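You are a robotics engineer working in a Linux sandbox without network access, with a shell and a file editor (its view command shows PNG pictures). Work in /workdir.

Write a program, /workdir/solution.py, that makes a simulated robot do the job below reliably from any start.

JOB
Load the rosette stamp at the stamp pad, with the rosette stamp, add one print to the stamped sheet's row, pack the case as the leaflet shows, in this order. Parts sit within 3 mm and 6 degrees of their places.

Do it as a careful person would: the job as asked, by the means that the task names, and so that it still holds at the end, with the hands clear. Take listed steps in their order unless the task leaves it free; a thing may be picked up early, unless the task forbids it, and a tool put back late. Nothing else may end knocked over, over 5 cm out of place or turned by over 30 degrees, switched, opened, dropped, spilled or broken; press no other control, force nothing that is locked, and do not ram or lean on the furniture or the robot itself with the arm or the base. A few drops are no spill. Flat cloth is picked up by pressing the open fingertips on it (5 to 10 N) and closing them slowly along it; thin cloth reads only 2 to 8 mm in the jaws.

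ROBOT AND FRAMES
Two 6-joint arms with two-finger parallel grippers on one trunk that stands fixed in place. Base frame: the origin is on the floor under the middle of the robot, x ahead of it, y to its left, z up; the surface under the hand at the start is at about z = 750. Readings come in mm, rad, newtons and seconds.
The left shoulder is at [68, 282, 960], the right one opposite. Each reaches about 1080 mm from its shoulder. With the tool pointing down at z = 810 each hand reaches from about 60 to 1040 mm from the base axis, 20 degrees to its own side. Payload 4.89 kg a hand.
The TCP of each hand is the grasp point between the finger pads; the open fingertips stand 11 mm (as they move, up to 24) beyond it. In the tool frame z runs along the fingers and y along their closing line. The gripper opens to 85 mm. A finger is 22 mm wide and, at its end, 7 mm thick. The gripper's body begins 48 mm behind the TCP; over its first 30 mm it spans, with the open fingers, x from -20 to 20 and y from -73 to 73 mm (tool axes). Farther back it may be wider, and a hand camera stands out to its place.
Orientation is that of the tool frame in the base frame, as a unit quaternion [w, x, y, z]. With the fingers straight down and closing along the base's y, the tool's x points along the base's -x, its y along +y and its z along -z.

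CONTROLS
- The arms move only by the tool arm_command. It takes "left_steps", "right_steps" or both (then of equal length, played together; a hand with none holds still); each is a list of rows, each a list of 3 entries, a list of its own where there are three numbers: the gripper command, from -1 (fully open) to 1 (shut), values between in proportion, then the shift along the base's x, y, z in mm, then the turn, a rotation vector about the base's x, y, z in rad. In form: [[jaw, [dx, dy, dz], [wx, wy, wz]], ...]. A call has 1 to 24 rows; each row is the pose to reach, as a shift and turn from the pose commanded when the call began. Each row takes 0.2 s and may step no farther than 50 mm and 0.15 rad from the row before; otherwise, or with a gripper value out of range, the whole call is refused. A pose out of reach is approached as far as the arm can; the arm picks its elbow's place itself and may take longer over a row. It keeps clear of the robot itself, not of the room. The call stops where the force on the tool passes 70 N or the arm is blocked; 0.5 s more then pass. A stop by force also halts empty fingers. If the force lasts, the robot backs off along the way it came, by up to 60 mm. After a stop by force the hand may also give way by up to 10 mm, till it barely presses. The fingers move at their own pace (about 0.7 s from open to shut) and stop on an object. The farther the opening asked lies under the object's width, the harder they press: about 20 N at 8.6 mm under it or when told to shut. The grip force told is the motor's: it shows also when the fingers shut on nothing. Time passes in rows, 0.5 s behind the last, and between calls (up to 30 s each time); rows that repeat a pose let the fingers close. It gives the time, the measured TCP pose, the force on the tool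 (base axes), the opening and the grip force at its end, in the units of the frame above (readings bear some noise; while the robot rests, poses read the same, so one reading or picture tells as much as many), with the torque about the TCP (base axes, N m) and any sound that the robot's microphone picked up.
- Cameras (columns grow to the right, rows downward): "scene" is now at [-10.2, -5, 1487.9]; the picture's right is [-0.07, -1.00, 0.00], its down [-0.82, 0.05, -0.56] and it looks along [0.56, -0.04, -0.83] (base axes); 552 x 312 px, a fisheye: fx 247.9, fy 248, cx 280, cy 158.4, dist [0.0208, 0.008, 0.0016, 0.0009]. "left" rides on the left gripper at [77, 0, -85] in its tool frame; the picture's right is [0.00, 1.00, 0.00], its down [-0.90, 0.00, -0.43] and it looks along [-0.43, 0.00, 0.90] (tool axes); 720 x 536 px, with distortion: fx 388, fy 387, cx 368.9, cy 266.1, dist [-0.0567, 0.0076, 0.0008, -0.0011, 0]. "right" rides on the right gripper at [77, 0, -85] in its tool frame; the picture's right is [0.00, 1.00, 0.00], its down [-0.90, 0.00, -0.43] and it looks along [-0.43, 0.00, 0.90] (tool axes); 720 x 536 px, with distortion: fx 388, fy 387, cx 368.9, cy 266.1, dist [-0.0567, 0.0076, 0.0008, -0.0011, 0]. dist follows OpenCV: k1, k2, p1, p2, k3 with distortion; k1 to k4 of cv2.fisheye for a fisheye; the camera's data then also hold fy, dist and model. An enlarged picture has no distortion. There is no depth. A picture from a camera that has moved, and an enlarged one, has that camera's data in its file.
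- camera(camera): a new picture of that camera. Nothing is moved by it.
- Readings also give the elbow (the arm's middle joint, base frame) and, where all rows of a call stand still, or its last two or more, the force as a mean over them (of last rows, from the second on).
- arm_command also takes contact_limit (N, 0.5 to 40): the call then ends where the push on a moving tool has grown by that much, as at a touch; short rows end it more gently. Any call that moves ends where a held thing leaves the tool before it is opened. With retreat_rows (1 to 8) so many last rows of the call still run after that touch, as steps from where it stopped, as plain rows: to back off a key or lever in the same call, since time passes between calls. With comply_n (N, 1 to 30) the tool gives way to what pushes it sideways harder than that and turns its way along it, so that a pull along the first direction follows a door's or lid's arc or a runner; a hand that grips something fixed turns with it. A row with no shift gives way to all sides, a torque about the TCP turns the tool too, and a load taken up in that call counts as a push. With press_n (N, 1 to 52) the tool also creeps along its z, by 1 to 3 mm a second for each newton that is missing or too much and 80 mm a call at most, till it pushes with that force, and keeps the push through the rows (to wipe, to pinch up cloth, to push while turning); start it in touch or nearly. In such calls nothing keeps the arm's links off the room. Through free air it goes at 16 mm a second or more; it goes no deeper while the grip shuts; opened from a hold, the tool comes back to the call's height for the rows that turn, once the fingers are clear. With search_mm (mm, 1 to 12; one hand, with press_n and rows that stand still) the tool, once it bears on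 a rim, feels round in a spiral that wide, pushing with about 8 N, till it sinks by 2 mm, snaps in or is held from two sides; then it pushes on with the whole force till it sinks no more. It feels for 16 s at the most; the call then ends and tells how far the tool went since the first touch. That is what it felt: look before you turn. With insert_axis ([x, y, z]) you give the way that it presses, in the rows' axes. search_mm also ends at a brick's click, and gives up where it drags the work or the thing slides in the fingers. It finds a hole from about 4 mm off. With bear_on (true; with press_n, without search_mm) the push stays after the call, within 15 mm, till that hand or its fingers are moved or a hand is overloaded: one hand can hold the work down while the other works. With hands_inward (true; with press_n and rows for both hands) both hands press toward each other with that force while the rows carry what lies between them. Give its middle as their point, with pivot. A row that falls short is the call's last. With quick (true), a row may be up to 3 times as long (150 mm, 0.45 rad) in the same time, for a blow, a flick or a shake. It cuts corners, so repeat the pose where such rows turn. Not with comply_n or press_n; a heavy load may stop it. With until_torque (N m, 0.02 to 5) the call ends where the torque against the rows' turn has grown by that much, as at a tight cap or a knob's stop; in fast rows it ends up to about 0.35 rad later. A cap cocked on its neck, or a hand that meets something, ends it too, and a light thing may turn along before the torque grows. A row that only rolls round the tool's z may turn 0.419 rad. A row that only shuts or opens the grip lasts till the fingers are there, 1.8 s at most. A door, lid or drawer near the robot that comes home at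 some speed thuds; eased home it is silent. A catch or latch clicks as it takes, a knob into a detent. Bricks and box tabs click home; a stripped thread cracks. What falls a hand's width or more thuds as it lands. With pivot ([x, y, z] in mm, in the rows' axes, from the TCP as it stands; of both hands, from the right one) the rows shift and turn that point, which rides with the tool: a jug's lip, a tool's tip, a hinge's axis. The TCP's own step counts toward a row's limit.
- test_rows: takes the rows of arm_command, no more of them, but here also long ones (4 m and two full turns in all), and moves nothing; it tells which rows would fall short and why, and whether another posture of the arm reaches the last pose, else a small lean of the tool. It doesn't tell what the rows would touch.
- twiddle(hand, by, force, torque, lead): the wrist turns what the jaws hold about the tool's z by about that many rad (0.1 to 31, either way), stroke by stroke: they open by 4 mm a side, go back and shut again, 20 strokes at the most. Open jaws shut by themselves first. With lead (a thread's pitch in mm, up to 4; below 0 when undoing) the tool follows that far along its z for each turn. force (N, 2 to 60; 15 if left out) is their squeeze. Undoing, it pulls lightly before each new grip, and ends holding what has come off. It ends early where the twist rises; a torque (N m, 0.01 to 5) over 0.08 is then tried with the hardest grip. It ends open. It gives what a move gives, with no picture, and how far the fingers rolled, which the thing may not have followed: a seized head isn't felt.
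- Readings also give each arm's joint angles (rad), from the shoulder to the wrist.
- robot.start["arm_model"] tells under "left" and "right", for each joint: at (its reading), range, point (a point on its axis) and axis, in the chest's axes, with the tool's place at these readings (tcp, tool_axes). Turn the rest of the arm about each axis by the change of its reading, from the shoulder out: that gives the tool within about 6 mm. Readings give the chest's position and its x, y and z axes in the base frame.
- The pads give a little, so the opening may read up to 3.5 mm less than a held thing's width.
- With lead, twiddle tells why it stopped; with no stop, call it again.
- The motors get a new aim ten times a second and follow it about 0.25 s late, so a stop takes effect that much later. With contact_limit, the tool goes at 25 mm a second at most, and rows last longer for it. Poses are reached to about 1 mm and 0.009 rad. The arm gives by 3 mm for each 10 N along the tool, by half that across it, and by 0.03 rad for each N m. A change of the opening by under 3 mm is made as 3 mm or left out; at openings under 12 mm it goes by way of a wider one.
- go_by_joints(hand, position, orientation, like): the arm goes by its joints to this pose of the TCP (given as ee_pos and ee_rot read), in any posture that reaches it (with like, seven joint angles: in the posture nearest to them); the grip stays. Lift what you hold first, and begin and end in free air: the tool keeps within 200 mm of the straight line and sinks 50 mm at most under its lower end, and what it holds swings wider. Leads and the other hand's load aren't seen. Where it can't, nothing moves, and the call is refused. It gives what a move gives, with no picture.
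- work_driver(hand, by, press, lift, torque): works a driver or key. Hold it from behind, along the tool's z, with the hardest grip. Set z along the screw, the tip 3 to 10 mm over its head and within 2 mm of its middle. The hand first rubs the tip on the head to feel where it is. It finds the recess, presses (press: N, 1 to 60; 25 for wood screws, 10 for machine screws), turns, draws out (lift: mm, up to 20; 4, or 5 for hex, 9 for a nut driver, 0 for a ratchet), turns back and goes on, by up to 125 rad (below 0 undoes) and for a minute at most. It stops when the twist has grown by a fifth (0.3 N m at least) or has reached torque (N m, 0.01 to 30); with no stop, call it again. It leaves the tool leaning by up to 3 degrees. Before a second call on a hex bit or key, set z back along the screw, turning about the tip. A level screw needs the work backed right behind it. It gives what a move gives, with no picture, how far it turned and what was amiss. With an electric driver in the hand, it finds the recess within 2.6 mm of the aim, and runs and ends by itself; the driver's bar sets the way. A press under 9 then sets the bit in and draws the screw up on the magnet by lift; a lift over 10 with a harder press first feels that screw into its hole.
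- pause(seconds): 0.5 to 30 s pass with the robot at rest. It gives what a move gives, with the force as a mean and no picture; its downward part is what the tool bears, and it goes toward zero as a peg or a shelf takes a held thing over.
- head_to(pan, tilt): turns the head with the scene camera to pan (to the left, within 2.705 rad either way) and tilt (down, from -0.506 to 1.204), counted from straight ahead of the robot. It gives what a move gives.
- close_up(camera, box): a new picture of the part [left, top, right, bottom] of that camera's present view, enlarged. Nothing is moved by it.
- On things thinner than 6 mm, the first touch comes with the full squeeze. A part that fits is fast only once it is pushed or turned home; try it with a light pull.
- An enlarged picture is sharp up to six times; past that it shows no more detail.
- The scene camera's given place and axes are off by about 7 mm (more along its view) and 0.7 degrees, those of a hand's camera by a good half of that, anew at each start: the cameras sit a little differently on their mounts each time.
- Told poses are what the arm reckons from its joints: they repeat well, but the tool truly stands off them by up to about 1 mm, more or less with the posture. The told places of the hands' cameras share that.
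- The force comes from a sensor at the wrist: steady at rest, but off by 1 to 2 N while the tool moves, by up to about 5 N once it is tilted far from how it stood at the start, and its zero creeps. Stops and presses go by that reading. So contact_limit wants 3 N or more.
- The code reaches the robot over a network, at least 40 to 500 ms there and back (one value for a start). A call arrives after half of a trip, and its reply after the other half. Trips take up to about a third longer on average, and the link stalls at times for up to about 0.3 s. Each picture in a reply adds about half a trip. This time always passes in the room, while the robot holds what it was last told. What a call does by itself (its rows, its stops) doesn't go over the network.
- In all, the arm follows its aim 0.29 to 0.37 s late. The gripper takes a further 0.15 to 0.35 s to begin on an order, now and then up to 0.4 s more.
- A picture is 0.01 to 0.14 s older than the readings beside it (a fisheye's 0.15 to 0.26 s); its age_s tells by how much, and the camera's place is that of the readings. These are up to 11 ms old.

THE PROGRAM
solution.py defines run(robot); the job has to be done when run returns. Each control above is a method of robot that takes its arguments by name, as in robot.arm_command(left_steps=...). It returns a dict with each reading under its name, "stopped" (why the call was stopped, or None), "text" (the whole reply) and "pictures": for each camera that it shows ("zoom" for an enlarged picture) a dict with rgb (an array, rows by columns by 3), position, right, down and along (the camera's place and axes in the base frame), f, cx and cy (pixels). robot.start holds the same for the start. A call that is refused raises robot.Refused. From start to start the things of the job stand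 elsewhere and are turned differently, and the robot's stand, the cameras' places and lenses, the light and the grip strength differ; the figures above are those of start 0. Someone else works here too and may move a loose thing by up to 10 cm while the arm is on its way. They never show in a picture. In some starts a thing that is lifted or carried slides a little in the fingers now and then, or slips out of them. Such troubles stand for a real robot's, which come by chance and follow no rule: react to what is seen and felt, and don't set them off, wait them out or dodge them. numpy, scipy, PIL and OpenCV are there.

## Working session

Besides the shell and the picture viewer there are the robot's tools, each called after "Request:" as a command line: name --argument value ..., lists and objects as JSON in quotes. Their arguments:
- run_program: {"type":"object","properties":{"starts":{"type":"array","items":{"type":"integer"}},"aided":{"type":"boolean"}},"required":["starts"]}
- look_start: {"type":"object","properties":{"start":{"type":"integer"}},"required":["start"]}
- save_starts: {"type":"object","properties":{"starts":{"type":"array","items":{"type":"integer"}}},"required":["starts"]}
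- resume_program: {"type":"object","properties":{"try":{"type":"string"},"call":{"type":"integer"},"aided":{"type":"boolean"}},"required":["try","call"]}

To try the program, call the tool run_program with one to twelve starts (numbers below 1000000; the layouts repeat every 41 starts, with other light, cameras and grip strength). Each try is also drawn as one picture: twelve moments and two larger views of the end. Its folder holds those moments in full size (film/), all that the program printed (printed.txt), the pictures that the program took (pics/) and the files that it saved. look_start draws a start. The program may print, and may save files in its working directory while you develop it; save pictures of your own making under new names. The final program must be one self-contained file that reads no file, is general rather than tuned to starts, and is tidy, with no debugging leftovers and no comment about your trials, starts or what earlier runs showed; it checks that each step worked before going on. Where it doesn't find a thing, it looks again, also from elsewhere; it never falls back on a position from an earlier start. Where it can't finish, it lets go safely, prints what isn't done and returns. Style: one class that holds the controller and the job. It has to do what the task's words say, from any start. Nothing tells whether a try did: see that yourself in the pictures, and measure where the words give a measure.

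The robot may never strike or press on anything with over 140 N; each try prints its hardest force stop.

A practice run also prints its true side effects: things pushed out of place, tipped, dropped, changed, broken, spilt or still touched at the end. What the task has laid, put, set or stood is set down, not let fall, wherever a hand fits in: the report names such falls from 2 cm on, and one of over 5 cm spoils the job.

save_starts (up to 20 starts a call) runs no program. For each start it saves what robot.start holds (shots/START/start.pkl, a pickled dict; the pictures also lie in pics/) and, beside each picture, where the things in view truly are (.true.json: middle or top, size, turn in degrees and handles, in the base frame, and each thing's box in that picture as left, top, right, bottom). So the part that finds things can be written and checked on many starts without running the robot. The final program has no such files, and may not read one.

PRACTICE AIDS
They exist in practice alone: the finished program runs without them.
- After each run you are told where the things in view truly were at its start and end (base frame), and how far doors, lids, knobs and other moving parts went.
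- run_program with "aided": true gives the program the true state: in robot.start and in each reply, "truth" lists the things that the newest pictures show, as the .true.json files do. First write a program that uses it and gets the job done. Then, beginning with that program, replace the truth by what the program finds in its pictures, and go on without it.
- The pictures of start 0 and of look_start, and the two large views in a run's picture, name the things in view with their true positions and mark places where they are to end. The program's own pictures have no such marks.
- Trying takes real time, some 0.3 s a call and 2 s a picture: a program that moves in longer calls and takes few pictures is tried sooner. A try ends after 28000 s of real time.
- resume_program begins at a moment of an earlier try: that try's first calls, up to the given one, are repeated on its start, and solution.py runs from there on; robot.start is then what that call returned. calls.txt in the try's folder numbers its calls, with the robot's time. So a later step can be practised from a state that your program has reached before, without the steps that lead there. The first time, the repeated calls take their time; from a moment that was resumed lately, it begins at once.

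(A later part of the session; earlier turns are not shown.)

```bash
cd /workdir; awk '/DROP rosette/{c=1} c' runs/034_start174/trace.txt | cut -c1-150 | head -50; for s in 167 168 169 170 171 173; do echo == $s; grep -A12 "DROP" runs/034_start$s/trace.txt | grep "DROP\|exam \(rosette\|star\) True\|SETBACK.*\(side\|finger.*did\)" | cut -c1-130; done
```

```text
#88 DROP rosette laid [498.1 -8.3 816.4 | 45.8 t66.0]
#91 SETBACK the rosette slipped out of the fingers
>> Trying again: the rosette slipped out of the fingers.
#93 t201 exam rosette False guess [498.3 -8.5 750.0 | 45.8 t0.0] 0.85 true [432.0, 15.0] 742.0 -120.0 t111
#97 t226 exam rosette True [422.1 21.1 766.4 | 147.1 t111.3] 1.00 true [432.0, 15.0] 742.0 -120.0 t111
#99 t252 spot [435.8 -84.4 750.0 | 0.0 t0.0]
#99 t252 grip rosette None
#99 t252 grip rosette None
#99 t252 grip rosette None
#99 SETBACK the rosette lies on its side
>> Trying again: the rosette lies on its side.
#101 t254 exam rosette False guess [422.1 21.1 766.4 | 147.1 t111.3] 0.85 true [432.0, 15.0] 742.0 -120.0 t111
#105 t281 exam rosette True [422.5 21.1 766.2 | 147.1 t111.3] 1.00 true [432.0, 15.0] 742.0 -120.0 t111
#107 t307 spot [435.8 -84.4 750.0 | 0.0 t0.0]
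#107 t307 grip rosette None
#107 t307 grip rosette None
#107 t307 grip rosette None
#107 SETBACK the rosette lies on its side
>> Trying again: the rosette lies on its side.
#109 t310 exam rosette False guess [422.5 21.1 766.2 | 147.1 t111.3] 0.84 true [432.0, 15.0] 742.0 -120.0 t111
#113 t338 exam rosette True [422.3 21.1 766.6 | 147.2 t111.4] 1.00 true [432.0, 15.0] 742.0 -120.0 t111
#115 t363 spot [443.8 -88.4 750.0 | 0.0 t0.0]
#115 t363 grip rosette None
#115 t363 grip rosette None
#115 t363 grip rosette None
#115 SETBACK the rosette lies on its side
>> Trying again: the rosette lies on its side.
#117 t366 exam rosette False guess [422.3 21.1 766.6 | 147.2 t111.4] 0.86 true [432.0, 15.0] 742.0 -120.0 t111
#121 t393 exam rosette True [422.2 20.9 766.6 | 147.2 t111.3] 1.00 true [432.0, 15.0] 742.0 -120.0 t111
#123 t419 spot [435.8 -84.4 750.0 | 0.0 t0.0]
#123 t419 grip rosette None
#123 t419 grip rosette None
#123 t419 grip rosette None
#123 SETBACK the rosette lies on its side
>> Trying again: the rosette lies on its side.
#125 t422 exam rosette True [420.0 20.0 780.2 | 155.9 t110.2] 0.91 true [432.0, 15.0] 742.0 -120.0 t111
#127 t445 spot [435.8 -84.4 750.0 | 0.0 t0.0]
#127 t445 grip rosette ('left', [0.0, -90.0, 0.0], [-22.0, 0.0, 21.0])
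#129 t448  still rosette True [421.2 19.4 778.5 | 153.0 t110.2] 0.83 true [432.0, 15.0] 742.0 -120.0 t111
#133 SETBACK the fingers did not close on the rosette
>> Trying again: the fingers did not close on the rosette.
#135 t460 exam rosette True [420.6 19.0 766.6 | 150.6 t111.2] 1.00 true [431.0, 13.0] 743.0 -120.0 t111
#137 t487 spot [435.8 -84.4 750.0 | 0.0 t0.0]
#137 t487 grip rosette None
#137 t487 grip rosette None
#137 t487 grip rosette None
#137 SETBACK the rosette lies on its side
>> Trying again: the rosette lies on its side.
#139 t490 exam rosette False guess [420.6 19.0 766.6 | 150.6 t111.2] 0.86 true [431.0, 13.0] 743.0 -120.0 t111
#143 t515 exam rosette True [420.8 19.0 766.5 | 150.5 t111.3] 1.00 true [431.0, 13.0] 743.0 -120.0 t111
== 167
#80 DROP rosette laid [931.5 89.3 809.1 | 61.9 t24.3]
#89 t204 exam rosette True [877.4 104.9 767.1 | 159.3 t110.8] 1.00 true [890.0, 100.0] 742.0 -107.0 t111
#102 t247 exam rosette True [517.0 -74.6 765.9 | 149.6 t110.9] 1.00 true [528.0, -82.0] 741.0 -116.0 t110
#102 SETBACK the rosette lies on its side
#161 DROP rosette  [582.6 -14.1 937.1 | 92.6 t30.5]
#171 t418 exam rosette True [730.4 95.3 751.1 | 75.0 t0.0] 1.00 true [731.0, 95.0] 750.0 -105.0 t0
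#177 DROP rosette  [702.3 67.3 791.7 | 63.3 t0.2]
#183 t442 exam rosette True [705.5 83.8 750.7 | 66.4 t0.0] 1.00 true [706.0, 83.0] 750.0 -113.0 t1
== 168
#88 DROP rosette laid [587.3 135.7 816.1 | 37.8 t66.0]
#93 t209 exam rosette True [585.8 137.1 750.1 | 10.9 t0.0] 1.00 true [585.0, 138.0] 750.0 -169.0 t0
#189 DROP rosette laid [521.0 365.1 814.2 | -50.0 t66.0]
#198 t434 exam rosette True [605.1 393.2 766.4 | 21.0 t111.9] 1.00 true [593.0, 389.0] 738.0 88.0 t111
#211 t487 exam rosette True [490.9 138.2 750.3 | 115.0 t0.0] 1.00 true [491.0, 139.0] 750.0 115.0 t0
#233 DROP star  [625.5 233.0 792.2 | -6.0 t0.1]
#237 t538 exam star True [620.1 251.1 750.2 | -17.0 t0.0] 1.00 true [619.0, 252.0] 750.0 127.0 t0
#251 t567 exam star True [567.0 -169.5 756.2 | -91.7 t0.0] 1.00 true [567.0, -169.0] 756.0 52.0 t0
== 169
#80 DROP rosette laid [580.3 117.2 814.2 | 64.0 t65.7]
#85 t194 exam rosette True [581.1 118.5 751.4 | 70.0 t0.0] 1.00 true [581.0, 119.0] 750.0 -110.0 t0
#92 DROP rosette laid [514.5 100.3 814.7 | 56.4 t65.9]
#101 t239 exam rosette True [402.9 24.3 766.1 | 153.1 t111.3] 1.00 true [414.0, 19.0] 742.0 129.0 t111
#114 t282 exam rosette True [485.2 -6.3 750.7 | -17.3 t0.0] 1.00 true [485.0, -6.0] 750.0 -17.0 t0
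== 170
#94 DROP rosette laid [508.7 141.4 816.1 | 4.6 t66.1]
#103 t226 exam rosette True [653.4 33.0 764.6 | -24.0 t111.9] 1.00 true [641.0, 39.0] 741.0 -109.0 t111
#116 t270 exam rosette True [475.0 50.4 750.7 | -134.2 t0.0] 1.00 true [474.0, 50.0] 750.0 -134.0 t0
#123 DROP rosette laid [481.1 97.3 814.5 | -125.3 t66.2]
#128 t295 exam rosette True [473.6 81.9 750.6 | -99.4 t0.0] 1.00 true [473.0, 82.0] 750.0 -99.0 t0
#134 DROP rosette  [474.6 90.2 792.3 | -100.0 t0.1]
#138 t313 exam rosette True [480.4 91.3 750.4 | -63.0 t0.0] 1.00 true [480.0, 92.0] 750.0 117.0 t0
== 171
#89 DROP rosette laid [599.9 -24.7 811.6 | 55.5 t57.1]
#94 t214 exam rosette True [608.6 -31.3 751.4 | 54.4 t0.0] 1.00 true [609.0, -31.0] 750.0 -125.0 t0
#140 DROP rosette laid [449.5 -102.9 872.7 | 158.2 t63.6]
#151 t340 exam rosette True [422.0 -153.1 765.5 | -39.2 t112.0] 1.00 true [412.0, -145.0] 743.0 -44.0 t111
#164 t385 exam rosette True [410.1 16.0 750.4 | -141.0 t0.0] 1.00 true [410.0, 16.0] 750.0 -141.0 t0
#225 DROP rosette laid [449.2 -116.5 813.8 | -116.4 t61.6]
#234 t558 exam rosette True [477.7 -110.2 750.5 | 43.0 t0.0] 1.00 true [477.0, -110.0] 750.0 -137.0 t0
#248 t585 exam rosette True [530.0 -369.3 757.1 | 66.3 t0.0] 0.88 true [530.0, -369.0] 756.0 -114.0 t0
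== 173
#178 DROP rosette laid [649.3 -155.9 807.7 | -87.8 t31.5]
#188 t376 exam rosette True [532.9 -64.2 766.6 | -40.6 t112.1] 0.99 true [524.0, -56.0] 739.0 39.0 t111
#201 t422 exam rosette True [589.3 43.6 750.5 | 124.3 t0.0] 1.00 true [590.0, 43.0] 750.0 124.0 t0
#250 DROP star laid [627.1 -141.0 807.3 | 143.9 t37.1]
#260 t554 exam star True [675.4 -71.5 765.4 | 6.4 t112.0] 0.99 true [663.0, -73.0] 741.0 100.0 t111
#273 t602 exam star True [591.1 43.2 750.2 | 148.9 t0.0] 1.00 true [591.0, 43.0] 750.0 77.0 t0
```

```bash
cd /workdir && wc -l src/*.py && cat tools/build.sh
```

```text
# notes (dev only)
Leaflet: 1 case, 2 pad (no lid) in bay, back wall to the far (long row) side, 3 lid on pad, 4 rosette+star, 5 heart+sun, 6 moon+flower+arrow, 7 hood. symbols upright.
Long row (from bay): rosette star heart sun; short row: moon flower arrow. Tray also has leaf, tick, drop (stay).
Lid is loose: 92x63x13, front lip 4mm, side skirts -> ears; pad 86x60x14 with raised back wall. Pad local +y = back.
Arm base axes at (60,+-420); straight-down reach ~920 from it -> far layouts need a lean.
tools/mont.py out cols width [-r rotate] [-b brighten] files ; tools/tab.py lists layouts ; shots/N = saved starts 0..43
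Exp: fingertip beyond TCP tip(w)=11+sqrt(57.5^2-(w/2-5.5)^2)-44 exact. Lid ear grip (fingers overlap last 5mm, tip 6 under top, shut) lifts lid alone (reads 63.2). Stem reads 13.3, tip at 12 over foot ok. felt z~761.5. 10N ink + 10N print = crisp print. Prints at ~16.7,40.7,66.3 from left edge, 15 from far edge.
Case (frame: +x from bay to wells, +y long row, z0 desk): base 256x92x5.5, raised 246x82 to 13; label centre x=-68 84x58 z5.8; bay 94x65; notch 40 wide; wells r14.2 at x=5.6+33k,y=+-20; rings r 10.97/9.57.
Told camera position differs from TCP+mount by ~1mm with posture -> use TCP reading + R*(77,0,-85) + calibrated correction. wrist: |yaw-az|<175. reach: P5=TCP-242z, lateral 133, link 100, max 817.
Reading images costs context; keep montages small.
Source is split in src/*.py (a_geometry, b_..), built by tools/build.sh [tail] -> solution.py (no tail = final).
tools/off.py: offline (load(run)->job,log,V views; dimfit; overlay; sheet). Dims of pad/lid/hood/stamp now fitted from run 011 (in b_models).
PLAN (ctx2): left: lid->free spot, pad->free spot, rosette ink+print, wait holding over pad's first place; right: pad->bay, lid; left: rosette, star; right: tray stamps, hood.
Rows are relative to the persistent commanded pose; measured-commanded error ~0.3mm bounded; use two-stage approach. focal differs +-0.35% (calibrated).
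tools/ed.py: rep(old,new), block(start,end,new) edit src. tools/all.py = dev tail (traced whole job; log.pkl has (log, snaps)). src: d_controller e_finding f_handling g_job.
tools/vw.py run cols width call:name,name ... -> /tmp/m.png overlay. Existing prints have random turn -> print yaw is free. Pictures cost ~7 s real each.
tools/dev.py [run call [patchdict]] builds traced dev program (env G,S = abort limits; resume from an arm_command call). trace in runs/*/trace.txt
  162 src/a_geometry.py
  206 src/b_models.py
  238 src/c_pictures.py
  239 src/d_controller.py
  226 src/e_finding.py
  181 src/f_handling.py
  215 src/g_job.py
 1467 total
#!/bin/bash
cd /workdir
if [ -n "$1" ]; then cat src/*.py tools/rec.py tools/$1 > solution.py; else cat src/*.py > solution.py; fi
python3 -m py_compile solution.py && wc -l solution.py
```

```bash
cd /workdir && cat src/a_geometry.py src/b_models.py
```

```text
"""Ink the rosette stamp, add a print to the sheet's row and pack the stamp case.

Lengths are in mm and angles in rad. A pose is a 4 x 4 matrix. The frame of a thing lies under
its middle, with x along its length and z up. Things are found by their colours in the hand
cameras' pictures and then measured by fitting their shapes to the edges seen there.
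"""
from contextlib import suppress
from functools import lru_cache
from itertools import chain, cycle, product
from types import SimpleNamespace as Record

import cv2
import numpy as np
from scipy.ndimage import gaussian_filter1d
from scipy.spatial import ConvexHull
from scipy.spatial.transform import Rotation


# ---------------------------------------------------------------- poses and shapes

def pose(x=0.0, y=0.0, z=0.0, yaw=0.0, pitch=0.0, roll=0.0):
    matrix = np.eye(4)
    matrix[:3, :3] = Rotation.from_euler("ZYX", [yaw, pitch, roll]).as_matrix()
    matrix[:3, 3] = x, y, z
    return matrix


def offset(vector):
    """The pose of a shift and a rotation vector, given as six numbers."""
    matrix = pose(*vector[:3])
    matrix[:3, :3] = Rotation.from_rotvec(vector[3:]).as_matrix()
    return matrix


def inverse(matrix):
    return np.linalg.inv(matrix)


def transform(matrix, points):
    return np.asarray(points, float) @ matrix[:3, :3].T + matrix[:3, 3]


def raised(matrix, height):
    return pose(z=height) @ matrix


def heading(matrix):
    return np.arctan2(matrix[1, 0], matrix[0, 0])


def tilt(matrix):
    return np.arccos(np.clip(matrix[2, 2], -1, 1))


def wrap(angle, period=2 * np.pi):
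    return (angle + period / 2) % period - period / 2


def apart(first, second):
    """The level distance of two poses."""
    return np.linalg.norm(first[:2, 3] - second[:2, 3])


def toppled(matrix):
    return tilt(matrix) > 1.1


def unspun(matrix):
    """The pose of a round thing that lies on its side, turned about its axis so that its y is level."""
    return pose(*matrix[:3, 3], np.arctan2(matrix[1, 2], matrix[0, 2]), tilt(matrix))


def levelled(matrix, z):
    return pose(*matrix[:2, 3], z, heading(matrix))


def turns(count):
    return np.arange(count) * 2 * np.pi / count


def tipped(matrix, pivot, axes):
    """A pose turned about a pivot's origin by each of some rotation vectors in the pivot's x and y."""
    return [pivot @ offset([0, 0, 0, x, y, 0]) @ inverse(pivot) @ matrix for x, y in axes]


def polar(radii):
    """Points at even angles round the origin, the first on the y axis."""
    angle = turns(len(radii))
    return np.c_[-np.sin(angle), np.cos(angle)] * np.array(radii)[:, None]


def circle(radius, x=0.0, y=0.0, count=40):
    return polar([radius] * count) + [x, y]


def rectangle(length, width, x=0.0, y=0.0):
    return np.array([[-1, -1], [1, -1], [1, 1], [-1, 1]]) * [length / 2, width / 2] + [x, y]


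def level(outline, z):
    return np.c_[outline, np.full(len(outline), float(z))]


def solid(*points):
    """A convex part: its corners, its triangles and its bounding planes."""
    hull = ConvexHull(np.vstack(points))
    return Record(corners=hull.points[hull.vertices], triangles=hull.points[hull.simplices],
                  planes=np.unique(hull.equations.round(3), axis=0))


def prism(outline, bottom, top):
    return solid(level(outline, bottom), level(outline, top))


def turned(*profile):
    """A convex part turned about z from (radius, height) pairs."""
    return solid(*(level(circle(radius), z) for radius, z in profile))


def pierces(part, eye, points, margin, end=1.0):
    """Whether the sight lines from eye to the points (or on to `end` times as far) meet the part."""
    normals = part.planes[:, :3]
    room = margin - part.planes[:, 3] - normals @ eye
    rate = (points - eye) @ normals.T
    share = room / np.where(np.abs(rate) < 1e-9, 1e-9, rate)
    enter = np.where(rate < 0, share, 0).max(axis=1)
    leave = np.where(rate >= 0, share, end).min(axis=1)
    return enter < np.minimum(leave, end)


def surface(parts, spacing):
    """The corners of some parts, and points spread over their faces."""
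    points = []
    for triangle in np.vstack([part.triangles for part in parts]):
        steps = int(np.linalg.norm(np.ptp(triangle, axis=0)) / spacing) + 1
        shares = [(a, b, steps - a - b) for a in range(steps + 1) for b in range(steps + 1 - a)]
        points.extend(np.array(shares) / steps @ triangle)
    kept = np.unique(np.round(np.array(points) / spacing), axis=0, return_index=True)[1]
    return np.vstack([np.array(points)[kept]] + [part.corners for part in parts])


def clearance(points, obstacles):
    """How far the points keep from the obstacles, given as (shape, pose); 20 if farther."""
    least = 20.0
    for model, where in obstacles:
        local = transform(inverse(where), points)
        low, high = model.corners.min(axis=0) - least, model.corners.max(axis=0) + least
        near = local[np.all((low < local) & (local < high), axis=1)]
        for part in model.parts if len(near) else ():
            least = min(least, (near @ part.planes[:, :3].T + part.planes[:, 3]).max(axis=1).min())
    return least


def along(loop, spacing):
    """Points spread evenly round a closed line, and the line's direction at each."""
    sides = np.roll(loop, -1, axis=0) - loop
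    lengths = np.linalg.norm(sides, axis=1)
    ends = np.cumsum(lengths)
    runs = np.arange(spacing / 2, ends[-1], spacing)
    side = np.searchsorted(ends, runs)
    directions = sides[side] / lengths[side, None]
    return loop[side] + directions * (runs - ends[side] + lengths[side])[:, None], directions


# ---------------------------------------------------------------- the robot

DESK = 750.0
SIDE = {"left": 1, "right": -1}
SHOULDER = np.array([60.0, 420.0, 960.0])
WRIST_BEHIND, WRIST_ASIDE, WRIST_LINK = 242.0, 133.0, 100.0
EASY_STRETCH, FULL_STRETCH, WRIST_ROLL, FULL_LEAN = 785.0, 810.0, 2.85, 0.8
CAMERA_PLACE, SIGHT = np.array([[77.0, 0.0, -85.0], [-0.26, 0.0, 0.966]])
JAWS = 85.0
DOWNWARD = pose(pitch=np.pi)
TRAVEL_HEIGHT = DESK + 125
RESTS = {"left": (380.0, 450.0, 1050.0), "right": (330.0, -660.0, 1050.0)}
GIVE = 0.5


def hand_pose(x, y, z, yaw=0.0, lean=0.0):
    """Fingers down, the camera behind them as seen along yaw, the fingertips leaning ahead."""
    return pose(x, y, z, yaw, -lean) @ DOWNWARD


def fingertip(opening):
    """How far the fingertips stand beyond the TCP."""
    return np.sqrt(57.5 ** 2 - (opening / 2 - 5.5) ** 2) - 33


def gripper(opening):
    """The fingers, their linkage and the body, in the tool's frame."""
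    tip, half = fingertip(opening), opening / 2
    parts = [prism(rectangle(44, 100), -85, -48)]
    for side in (-1, 1):
        parts.append(prism(rectangle(22, 7.5, y=side * (half + 3.75)), tip - 38, tip))
        parts.append(solid(level(rectangle(15, 9, y=side * (half + 8)), tip - 1),
                           level(rectangle(15, 20, y=side * (half + 12)), tip - 40)))
        parts.append(solid(level(rectangle(30, 26, y=side * (half + 13)), tip - 38),
                           level(rectangle(40, 30 + half / 2, y=side * (28 + 0.45 * half)), -60)))
    return parts


@lru_cache
def hand_points(opening):
    """Points on the gripper and its camera, in the tool's frame."""
    body, *fingers = gripper(opening)
    return np.vstack([surface(fingers, 4), surface([body, prism(rectangle(70, 80, x=65), -115, -78)], 10)])


def posture(hand, tool):
    """The arm's bearing, its stretch from shoulder to wrist and the wrist's roll at a tool pose."""
    wrist = tool[:3, 3] - WRIST_BEHIND * tool[:3, 2] - SHOULDER * [1, SIDE[hand], 1]
    aside = np.arcsin(min(1.0, WRIST_ASIDE / np.linalg.norm(wrist[:2])))
    bearing = np.arctan2(wrist[1], wrist[0]) + SIDE[hand] * aside
    link = np.cross(tool[:3, 2], [-np.sin(bearing), np.cos(bearing), 0])
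    link /= np.linalg.norm(link)
    span = wrist - WRIST_LINK * link
    stretch = np.hypot(span[:2] @ [np.cos(bearing), np.sin(bearing)], span[2])
    return bearing, stretch, np.arctan2(-link @ tool[:3, 1], -link @ tool[:3, 0])


# ---------------------------------------------------------------- the things

FLOOR, DECK, BAY, WELL = 5.6, 13.0, -68.0, 14.2
WELLS = {name: (5.6 + 33.0 * (k % 4), 20.0 if k < 4 else -20.0)
         for k, name in enumerate(["rosette", "star", "heart", "sun", "moon", "flower", "arrow"])}
STAMP_HEIGHT, LABEL, PRINT = 27.0, 4.7, 9.0
FELT, HOOD_ROOF = 11.5, 34.3
TOP, LYING = pose(z=STAMP_HEIGHT), pose(-11, 0, 15.5, pitch=1.94)
FALLEN = (pose(-4, 0, 7, pitch=0.5), pose(-8, 0, 11, pitch=0.95), pose(-11, 0, 17, pitch=1.57), LYING)
LEANS = (0, 0.25, -0.25, 0.5, -0.5)

DESK_COLOUR, WOOD, PURPLE, WHITE = (51, 40, 29), (140, 111, 72), (85, 68, 125), (172, 175, 168)
COLOURS = {"rosette": (124, 97, 136), "star": (124, 97, 136), "heart": (135, 81, 101), "sun": (135, 113, 46),
           "moon": (65, 98, 134), "flower": (135, 81, 42), "arrow": (130, 50, 51),
           "leaf": (90, 118, 53), "tick": (62, 110, 73), "drop": (64, 111, 122)}
BRIGHTER, DARKER, ANY = np.full(3, 0.58), np.full(3, -0.58), np.zeros(3)
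BLUER, WARMER, GREYER = np.array([[-0.3, -0.35, 0.9], [0.8, 0.5, 0.0], [0.3, 0.5, 0.8]])


def mark(outline, z, step, window=None):
    """A printed edge: the colour step into it, and the window, at the deck's height, in which it shows."""
    return Record(loop=level(outline, z), step=step, window=window)


def shape(bodies, spacing, sketch=(), marks=(), parts=None, **handling):
    """A thing: the bodies that give its outline (convex parts, and the colour step into them), the spacing
    of its edge points, its sketch from above, its solid parts and, if it is handled, its grips and width."""
    parts = parts or [part for body, _ in bodies for part in body]
    corners = np.vstack([part.corners for part in parts])
    return Record(bodies=bodies, spacing=spacing, sketch=sketch, marks=marks, parts=parts, corners=corners,
                  skin=surface(parts, 10) if handling else None, height=corners[:, 2].max(),
                  radius=np.linalg.norm(corners[:, :2], axis=1).max(), **handling)


def pinch(width, x, z, yaw, lean=0.0):
    """The tool's pose in a thing's frame with the fingertips at x and their lowest corner at z."""
    return hand_pose(x, 0, z + 11 * abs(np.sin(lean)), yaw, lean) @ pose(z=-fingertip(width))


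def case_shape():
    parts = [prism(rectangle(256, 92), 0, FLOOR), prism(rectangle(144, 82, 51), FLOOR, DECK),
             prism(rectangle(8, 82, -119), FLOOR, DECK)]
    parts += [prism(rectangle(27, 8.5, x, y), FLOOR, DECK) for x, y in rectangle(67, 73.5, BAY)]
    bay = rectangle(84, 58, BAY)
    marks = [mark(bay, FLOOR + 0.2, BLUER, rectangle(92, 63, BAY))]
    sketch = [(rectangle(256, 92), WOOD), (bay, PURPLE)]
    for name, (x, y) in WELLS.items():
        sketch.append((circle(WELL, x, y), np.multiply(COLOURS[name], 0.7)))
        if name != "rosette":
            marks += [mark(circle(radius, x, y), FLOOR + 0.2, step, circle(WELL - 1.5, x, y))
                      for radius, step in ((10.97, DARKER), (9.57, BRIGHTER))]
    outline = [parts[0], prism(rectangle(171, 82, 37.5), FLOOR, DECK), prism(rectangle(35, 82, -105.5), FLOOR, DECK)]
    return shape([(outline, WARMER)], 2.5, sketch, marks, parts)


def pad_shape():
    rims = [level(np.vstack([circle(radius, x, y, 16) for x, y in rectangle(80, 54)]), z)
            for radius, z in ((2.4, 0.4), (3, 1), (3, 12.3), (2.4, 12.9))]
    parts = [solid(*rims), prism(rectangle(83.4, 4.8, y=27.6), 10, 14.2)]
    felt = rectangle(81.25, 52.9, y=-1.3)
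    grips = [pinch(60, x, 3.5, yaw, lean) for x, yaw, lean in product((0, -26, 26), turns(2), LEANS)]
    return shape([(parts, BLUER)], 1.5, [(rectangle(86, 60), PURPLE), (felt, (35, 32, 60))],
                 [mark(felt, 12.6, DARKER, rectangle(90, 60, y=-7))], width=60, grips=grips)


def lid_shape():
    """The lid has no back wall; it is gripped at an end, where its skirt stands out past the pad."""
    parts = [prism(rectangle(91.1, 57, y=-3.05), 11.5, 12.6), prism(rectangle(91.1, 1.5, y=-30.8), 8.8, 12.6)]
    skirt = np.array([[31.5, 0], [31.5, 12.6], [-31.5, 12.6], [-31.5, 8.8], [-23.2, 0]])
    for x in (-44.8, 44.8):
        parts.append(solid(*(np.c_[np.full(len(skirt), x + half), skirt] for half in (-0.75, 0.75))))
    grips = [pose(yaw=end) @ pinch(63, 40.5 + 11 * np.cos(lean), 7, yaw, lean * np.cos(yaw))
             for end in turns(2) for yaw in turns(2) for lean in (0, 0.25, 0.45)]
    return shape([(parts, BRIGHTER)], 1.5, [(rectangle(91, 57, y=-3), WHITE)], width=63, grips=grips)


def hood_shape():
    """The hood is clear and its outline faint, so the head of its knob counts thrice."""
    shell = [prism(rectangle(252.5, 89.1), 8, HOOD_ROOF)]
    knob = [turned((7.9, HOOD_ROOF), (7.9, 43)), turned((7.9, 41.7), (11, 43.7), (11, 53.6), (8.8, 56))]
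    sketch = [(rectangle(254, 90), (71, 68, 67)), (circle(11), WOOD)]
    grips = [pinch(22, 0, 38, np.pi / 2 + yaw, lean) for yaw in turns(2) for lean in (0, 0.2, -0.2)]
    parts = [prism(rectangle(254, 90), 0, HOOD_ROOF)] + knob
    bodies = [(shell, GREYER), (knob, WARMER)] + [(knob[1:], WARMER)] * 2
    return shape(bodies, 2.0, sketch, parts=parts, width=22, grips=grips)


def emblem(name):
    """A stamp's emblem as layers of (outlines, inked), in units of its radius."""
    def discs(radius, ring, count):
        return [circle(radius, x, y) for x, y in polar([ring] * count)]

    if name == "rosette":
        wave = 0.935 + 0.045 * np.cos(14 * turns(168))
        return [([polar(wave + 0.06)], 1), ([polar(wave - 0.06)], 0), (discs(0.063, 0.72, 16), 1),
                (discs(0.165, 0.325, 6) + [circle(0.08)], 0.6), (discs(0.135, 0.325, 6), 0)]
    t = turns(60)
    heart = 0.038 * np.c_[16 * np.sin(t) ** 3, 2.5 + np.cos(np.outer(t, [1, 2, 3, 4])) @ [13, -5, -2, -1]]
    ray = level(rectangle(0.09, 0.27, y=0.615), 0)
    arrow = np.array([[0, 0.68], [-0.5, 0], [-0.19, 0], [-0.19, -0.68], [0.19, -0.68], [0.19, 0], [0.5, 0]])
    figures = {"star": [([polar([0.75, 0.31] * 5)], 1)], "heart": [([heart], 1)], "arrow": [([arrow], 1)],
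               "sun": [([circle(0.32)] + [transform(pose(yaw=yaw), ray)[:, :2] for yaw in turns(12)], 1)],
               "moon": [([circle(0.62)], 1), ([circle(0.52, 0.3, 0.15)], 0)], "flower": [(discs(0.23, 0.43, 5), 1)]}
    return [([circle(1)], 1), ([circle(0.872)], 0)] + figures[name]


def stamp_shape():
    parts = [turned((13, 3.3), (13.5, 3.8), (13.5, 8), (13.1, 8.4)), turned((6.8, 8), (6.7, 25.5), (5.7, STAMP_HEIGHT))]
    grips = [pinch(13.3, 0, 11, yaw, lean) for yaw, lean in product(turns(24), LEANS)]
    grips += [inverse(LYING) @ pinch(13.3, x, 1.6, yaw, -lean * np.cos(yaw))
              for yaw in turns(2) for x, lean in ((7.5, 0.37), (8.5, 0.25), (13, 0))]
    return shape([(parts, ANY)], 1.0, width=13.3, grips=grips)


def label_shape(name):
    """The dark ring round a stamp's emblem, in the frame of the stamp's top."""
    marks = [mark(LABEL * outlines[0], 0, DARKER if inked else BRIGHTER) for outlines, inked in emblem(name)[:2]]
    return shape([], 0.4, marks=marks, parts=[turned((LABEL, -1), (LABEL, 0))])


def sheet_shape():
    return shape([([prism(rectangle(210, 297), 0, 0.1)], BRIGHTER)], 3.0, [(rectangle(210, 297), WHITE)])


def leaflet_shape():
    """A board that leans back on a stand; its frame lies under the middle of its foot."""
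    face = [(x, y, z) for x in (-211, 211) for y, z in ((0, 0), (0.6, 0), (148, 274), (148.6, 274))]
    return shape([([solid(face)], BRIGHTER)], 4.0, parts=[solid(face, level(rectangle(422, 190, y=95), 0))])


SHAPES = {"case": case_shape(), "pad": pad_shape(), "lid": lid_shape(), "hood": hood_shape(),
          "sheet": sheet_shape(), "leaflet": leaflet_shape(), **dict.fromkeys(COLOURS, stamp_shape())}
LABELS = {name: label_shape(name) for name in WELLS}
PLAIN_RING = LABELS["star"]
STAMP_AND_DIE = shape([(SHAPES["star"].parts + [turned((PRINT, 0), (PRINT, 3.4))], ANY)], 1.0)
TABLE = shape([([prism(rectangle(3000, 3000), DESK - 30, DESK)], ANY)], 3.0)

# The parts of the desk in which a search for each thing begins.
ZONES = {"case": (550, -240), "hood": (700, -240), "sheet": (750, 10), "lid": (800, 280), "pad": (800, 280),
         **{name: (730, 180) if name in ("rosette", "star") else (810, -240) for name in COLOURS}}

# The leaflet's order: each part's place in the case, and how often its look repeats in a turn.
LID_ON_PAD = pose(0, -1.4, 2)
PLACES = {"pad": pose(BAY, 0, FLOOR), "lid": pose(BAY, 0, FLOOR) @ LID_ON_PAD,
          **{name: pose(x, y, FLOOR) for name, (x, y) in WELLS.items()}, "hood": pose(z=FLOOR)}
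COVERED = {"lid": ["pad"], "hood": ["lid", *WELLS]}
FOLDS = {**dict.fromkeys(PLACES, 1), "rosette": 2, "star": 5, "sun": 12, "flower": 5, "hood": 2}
```

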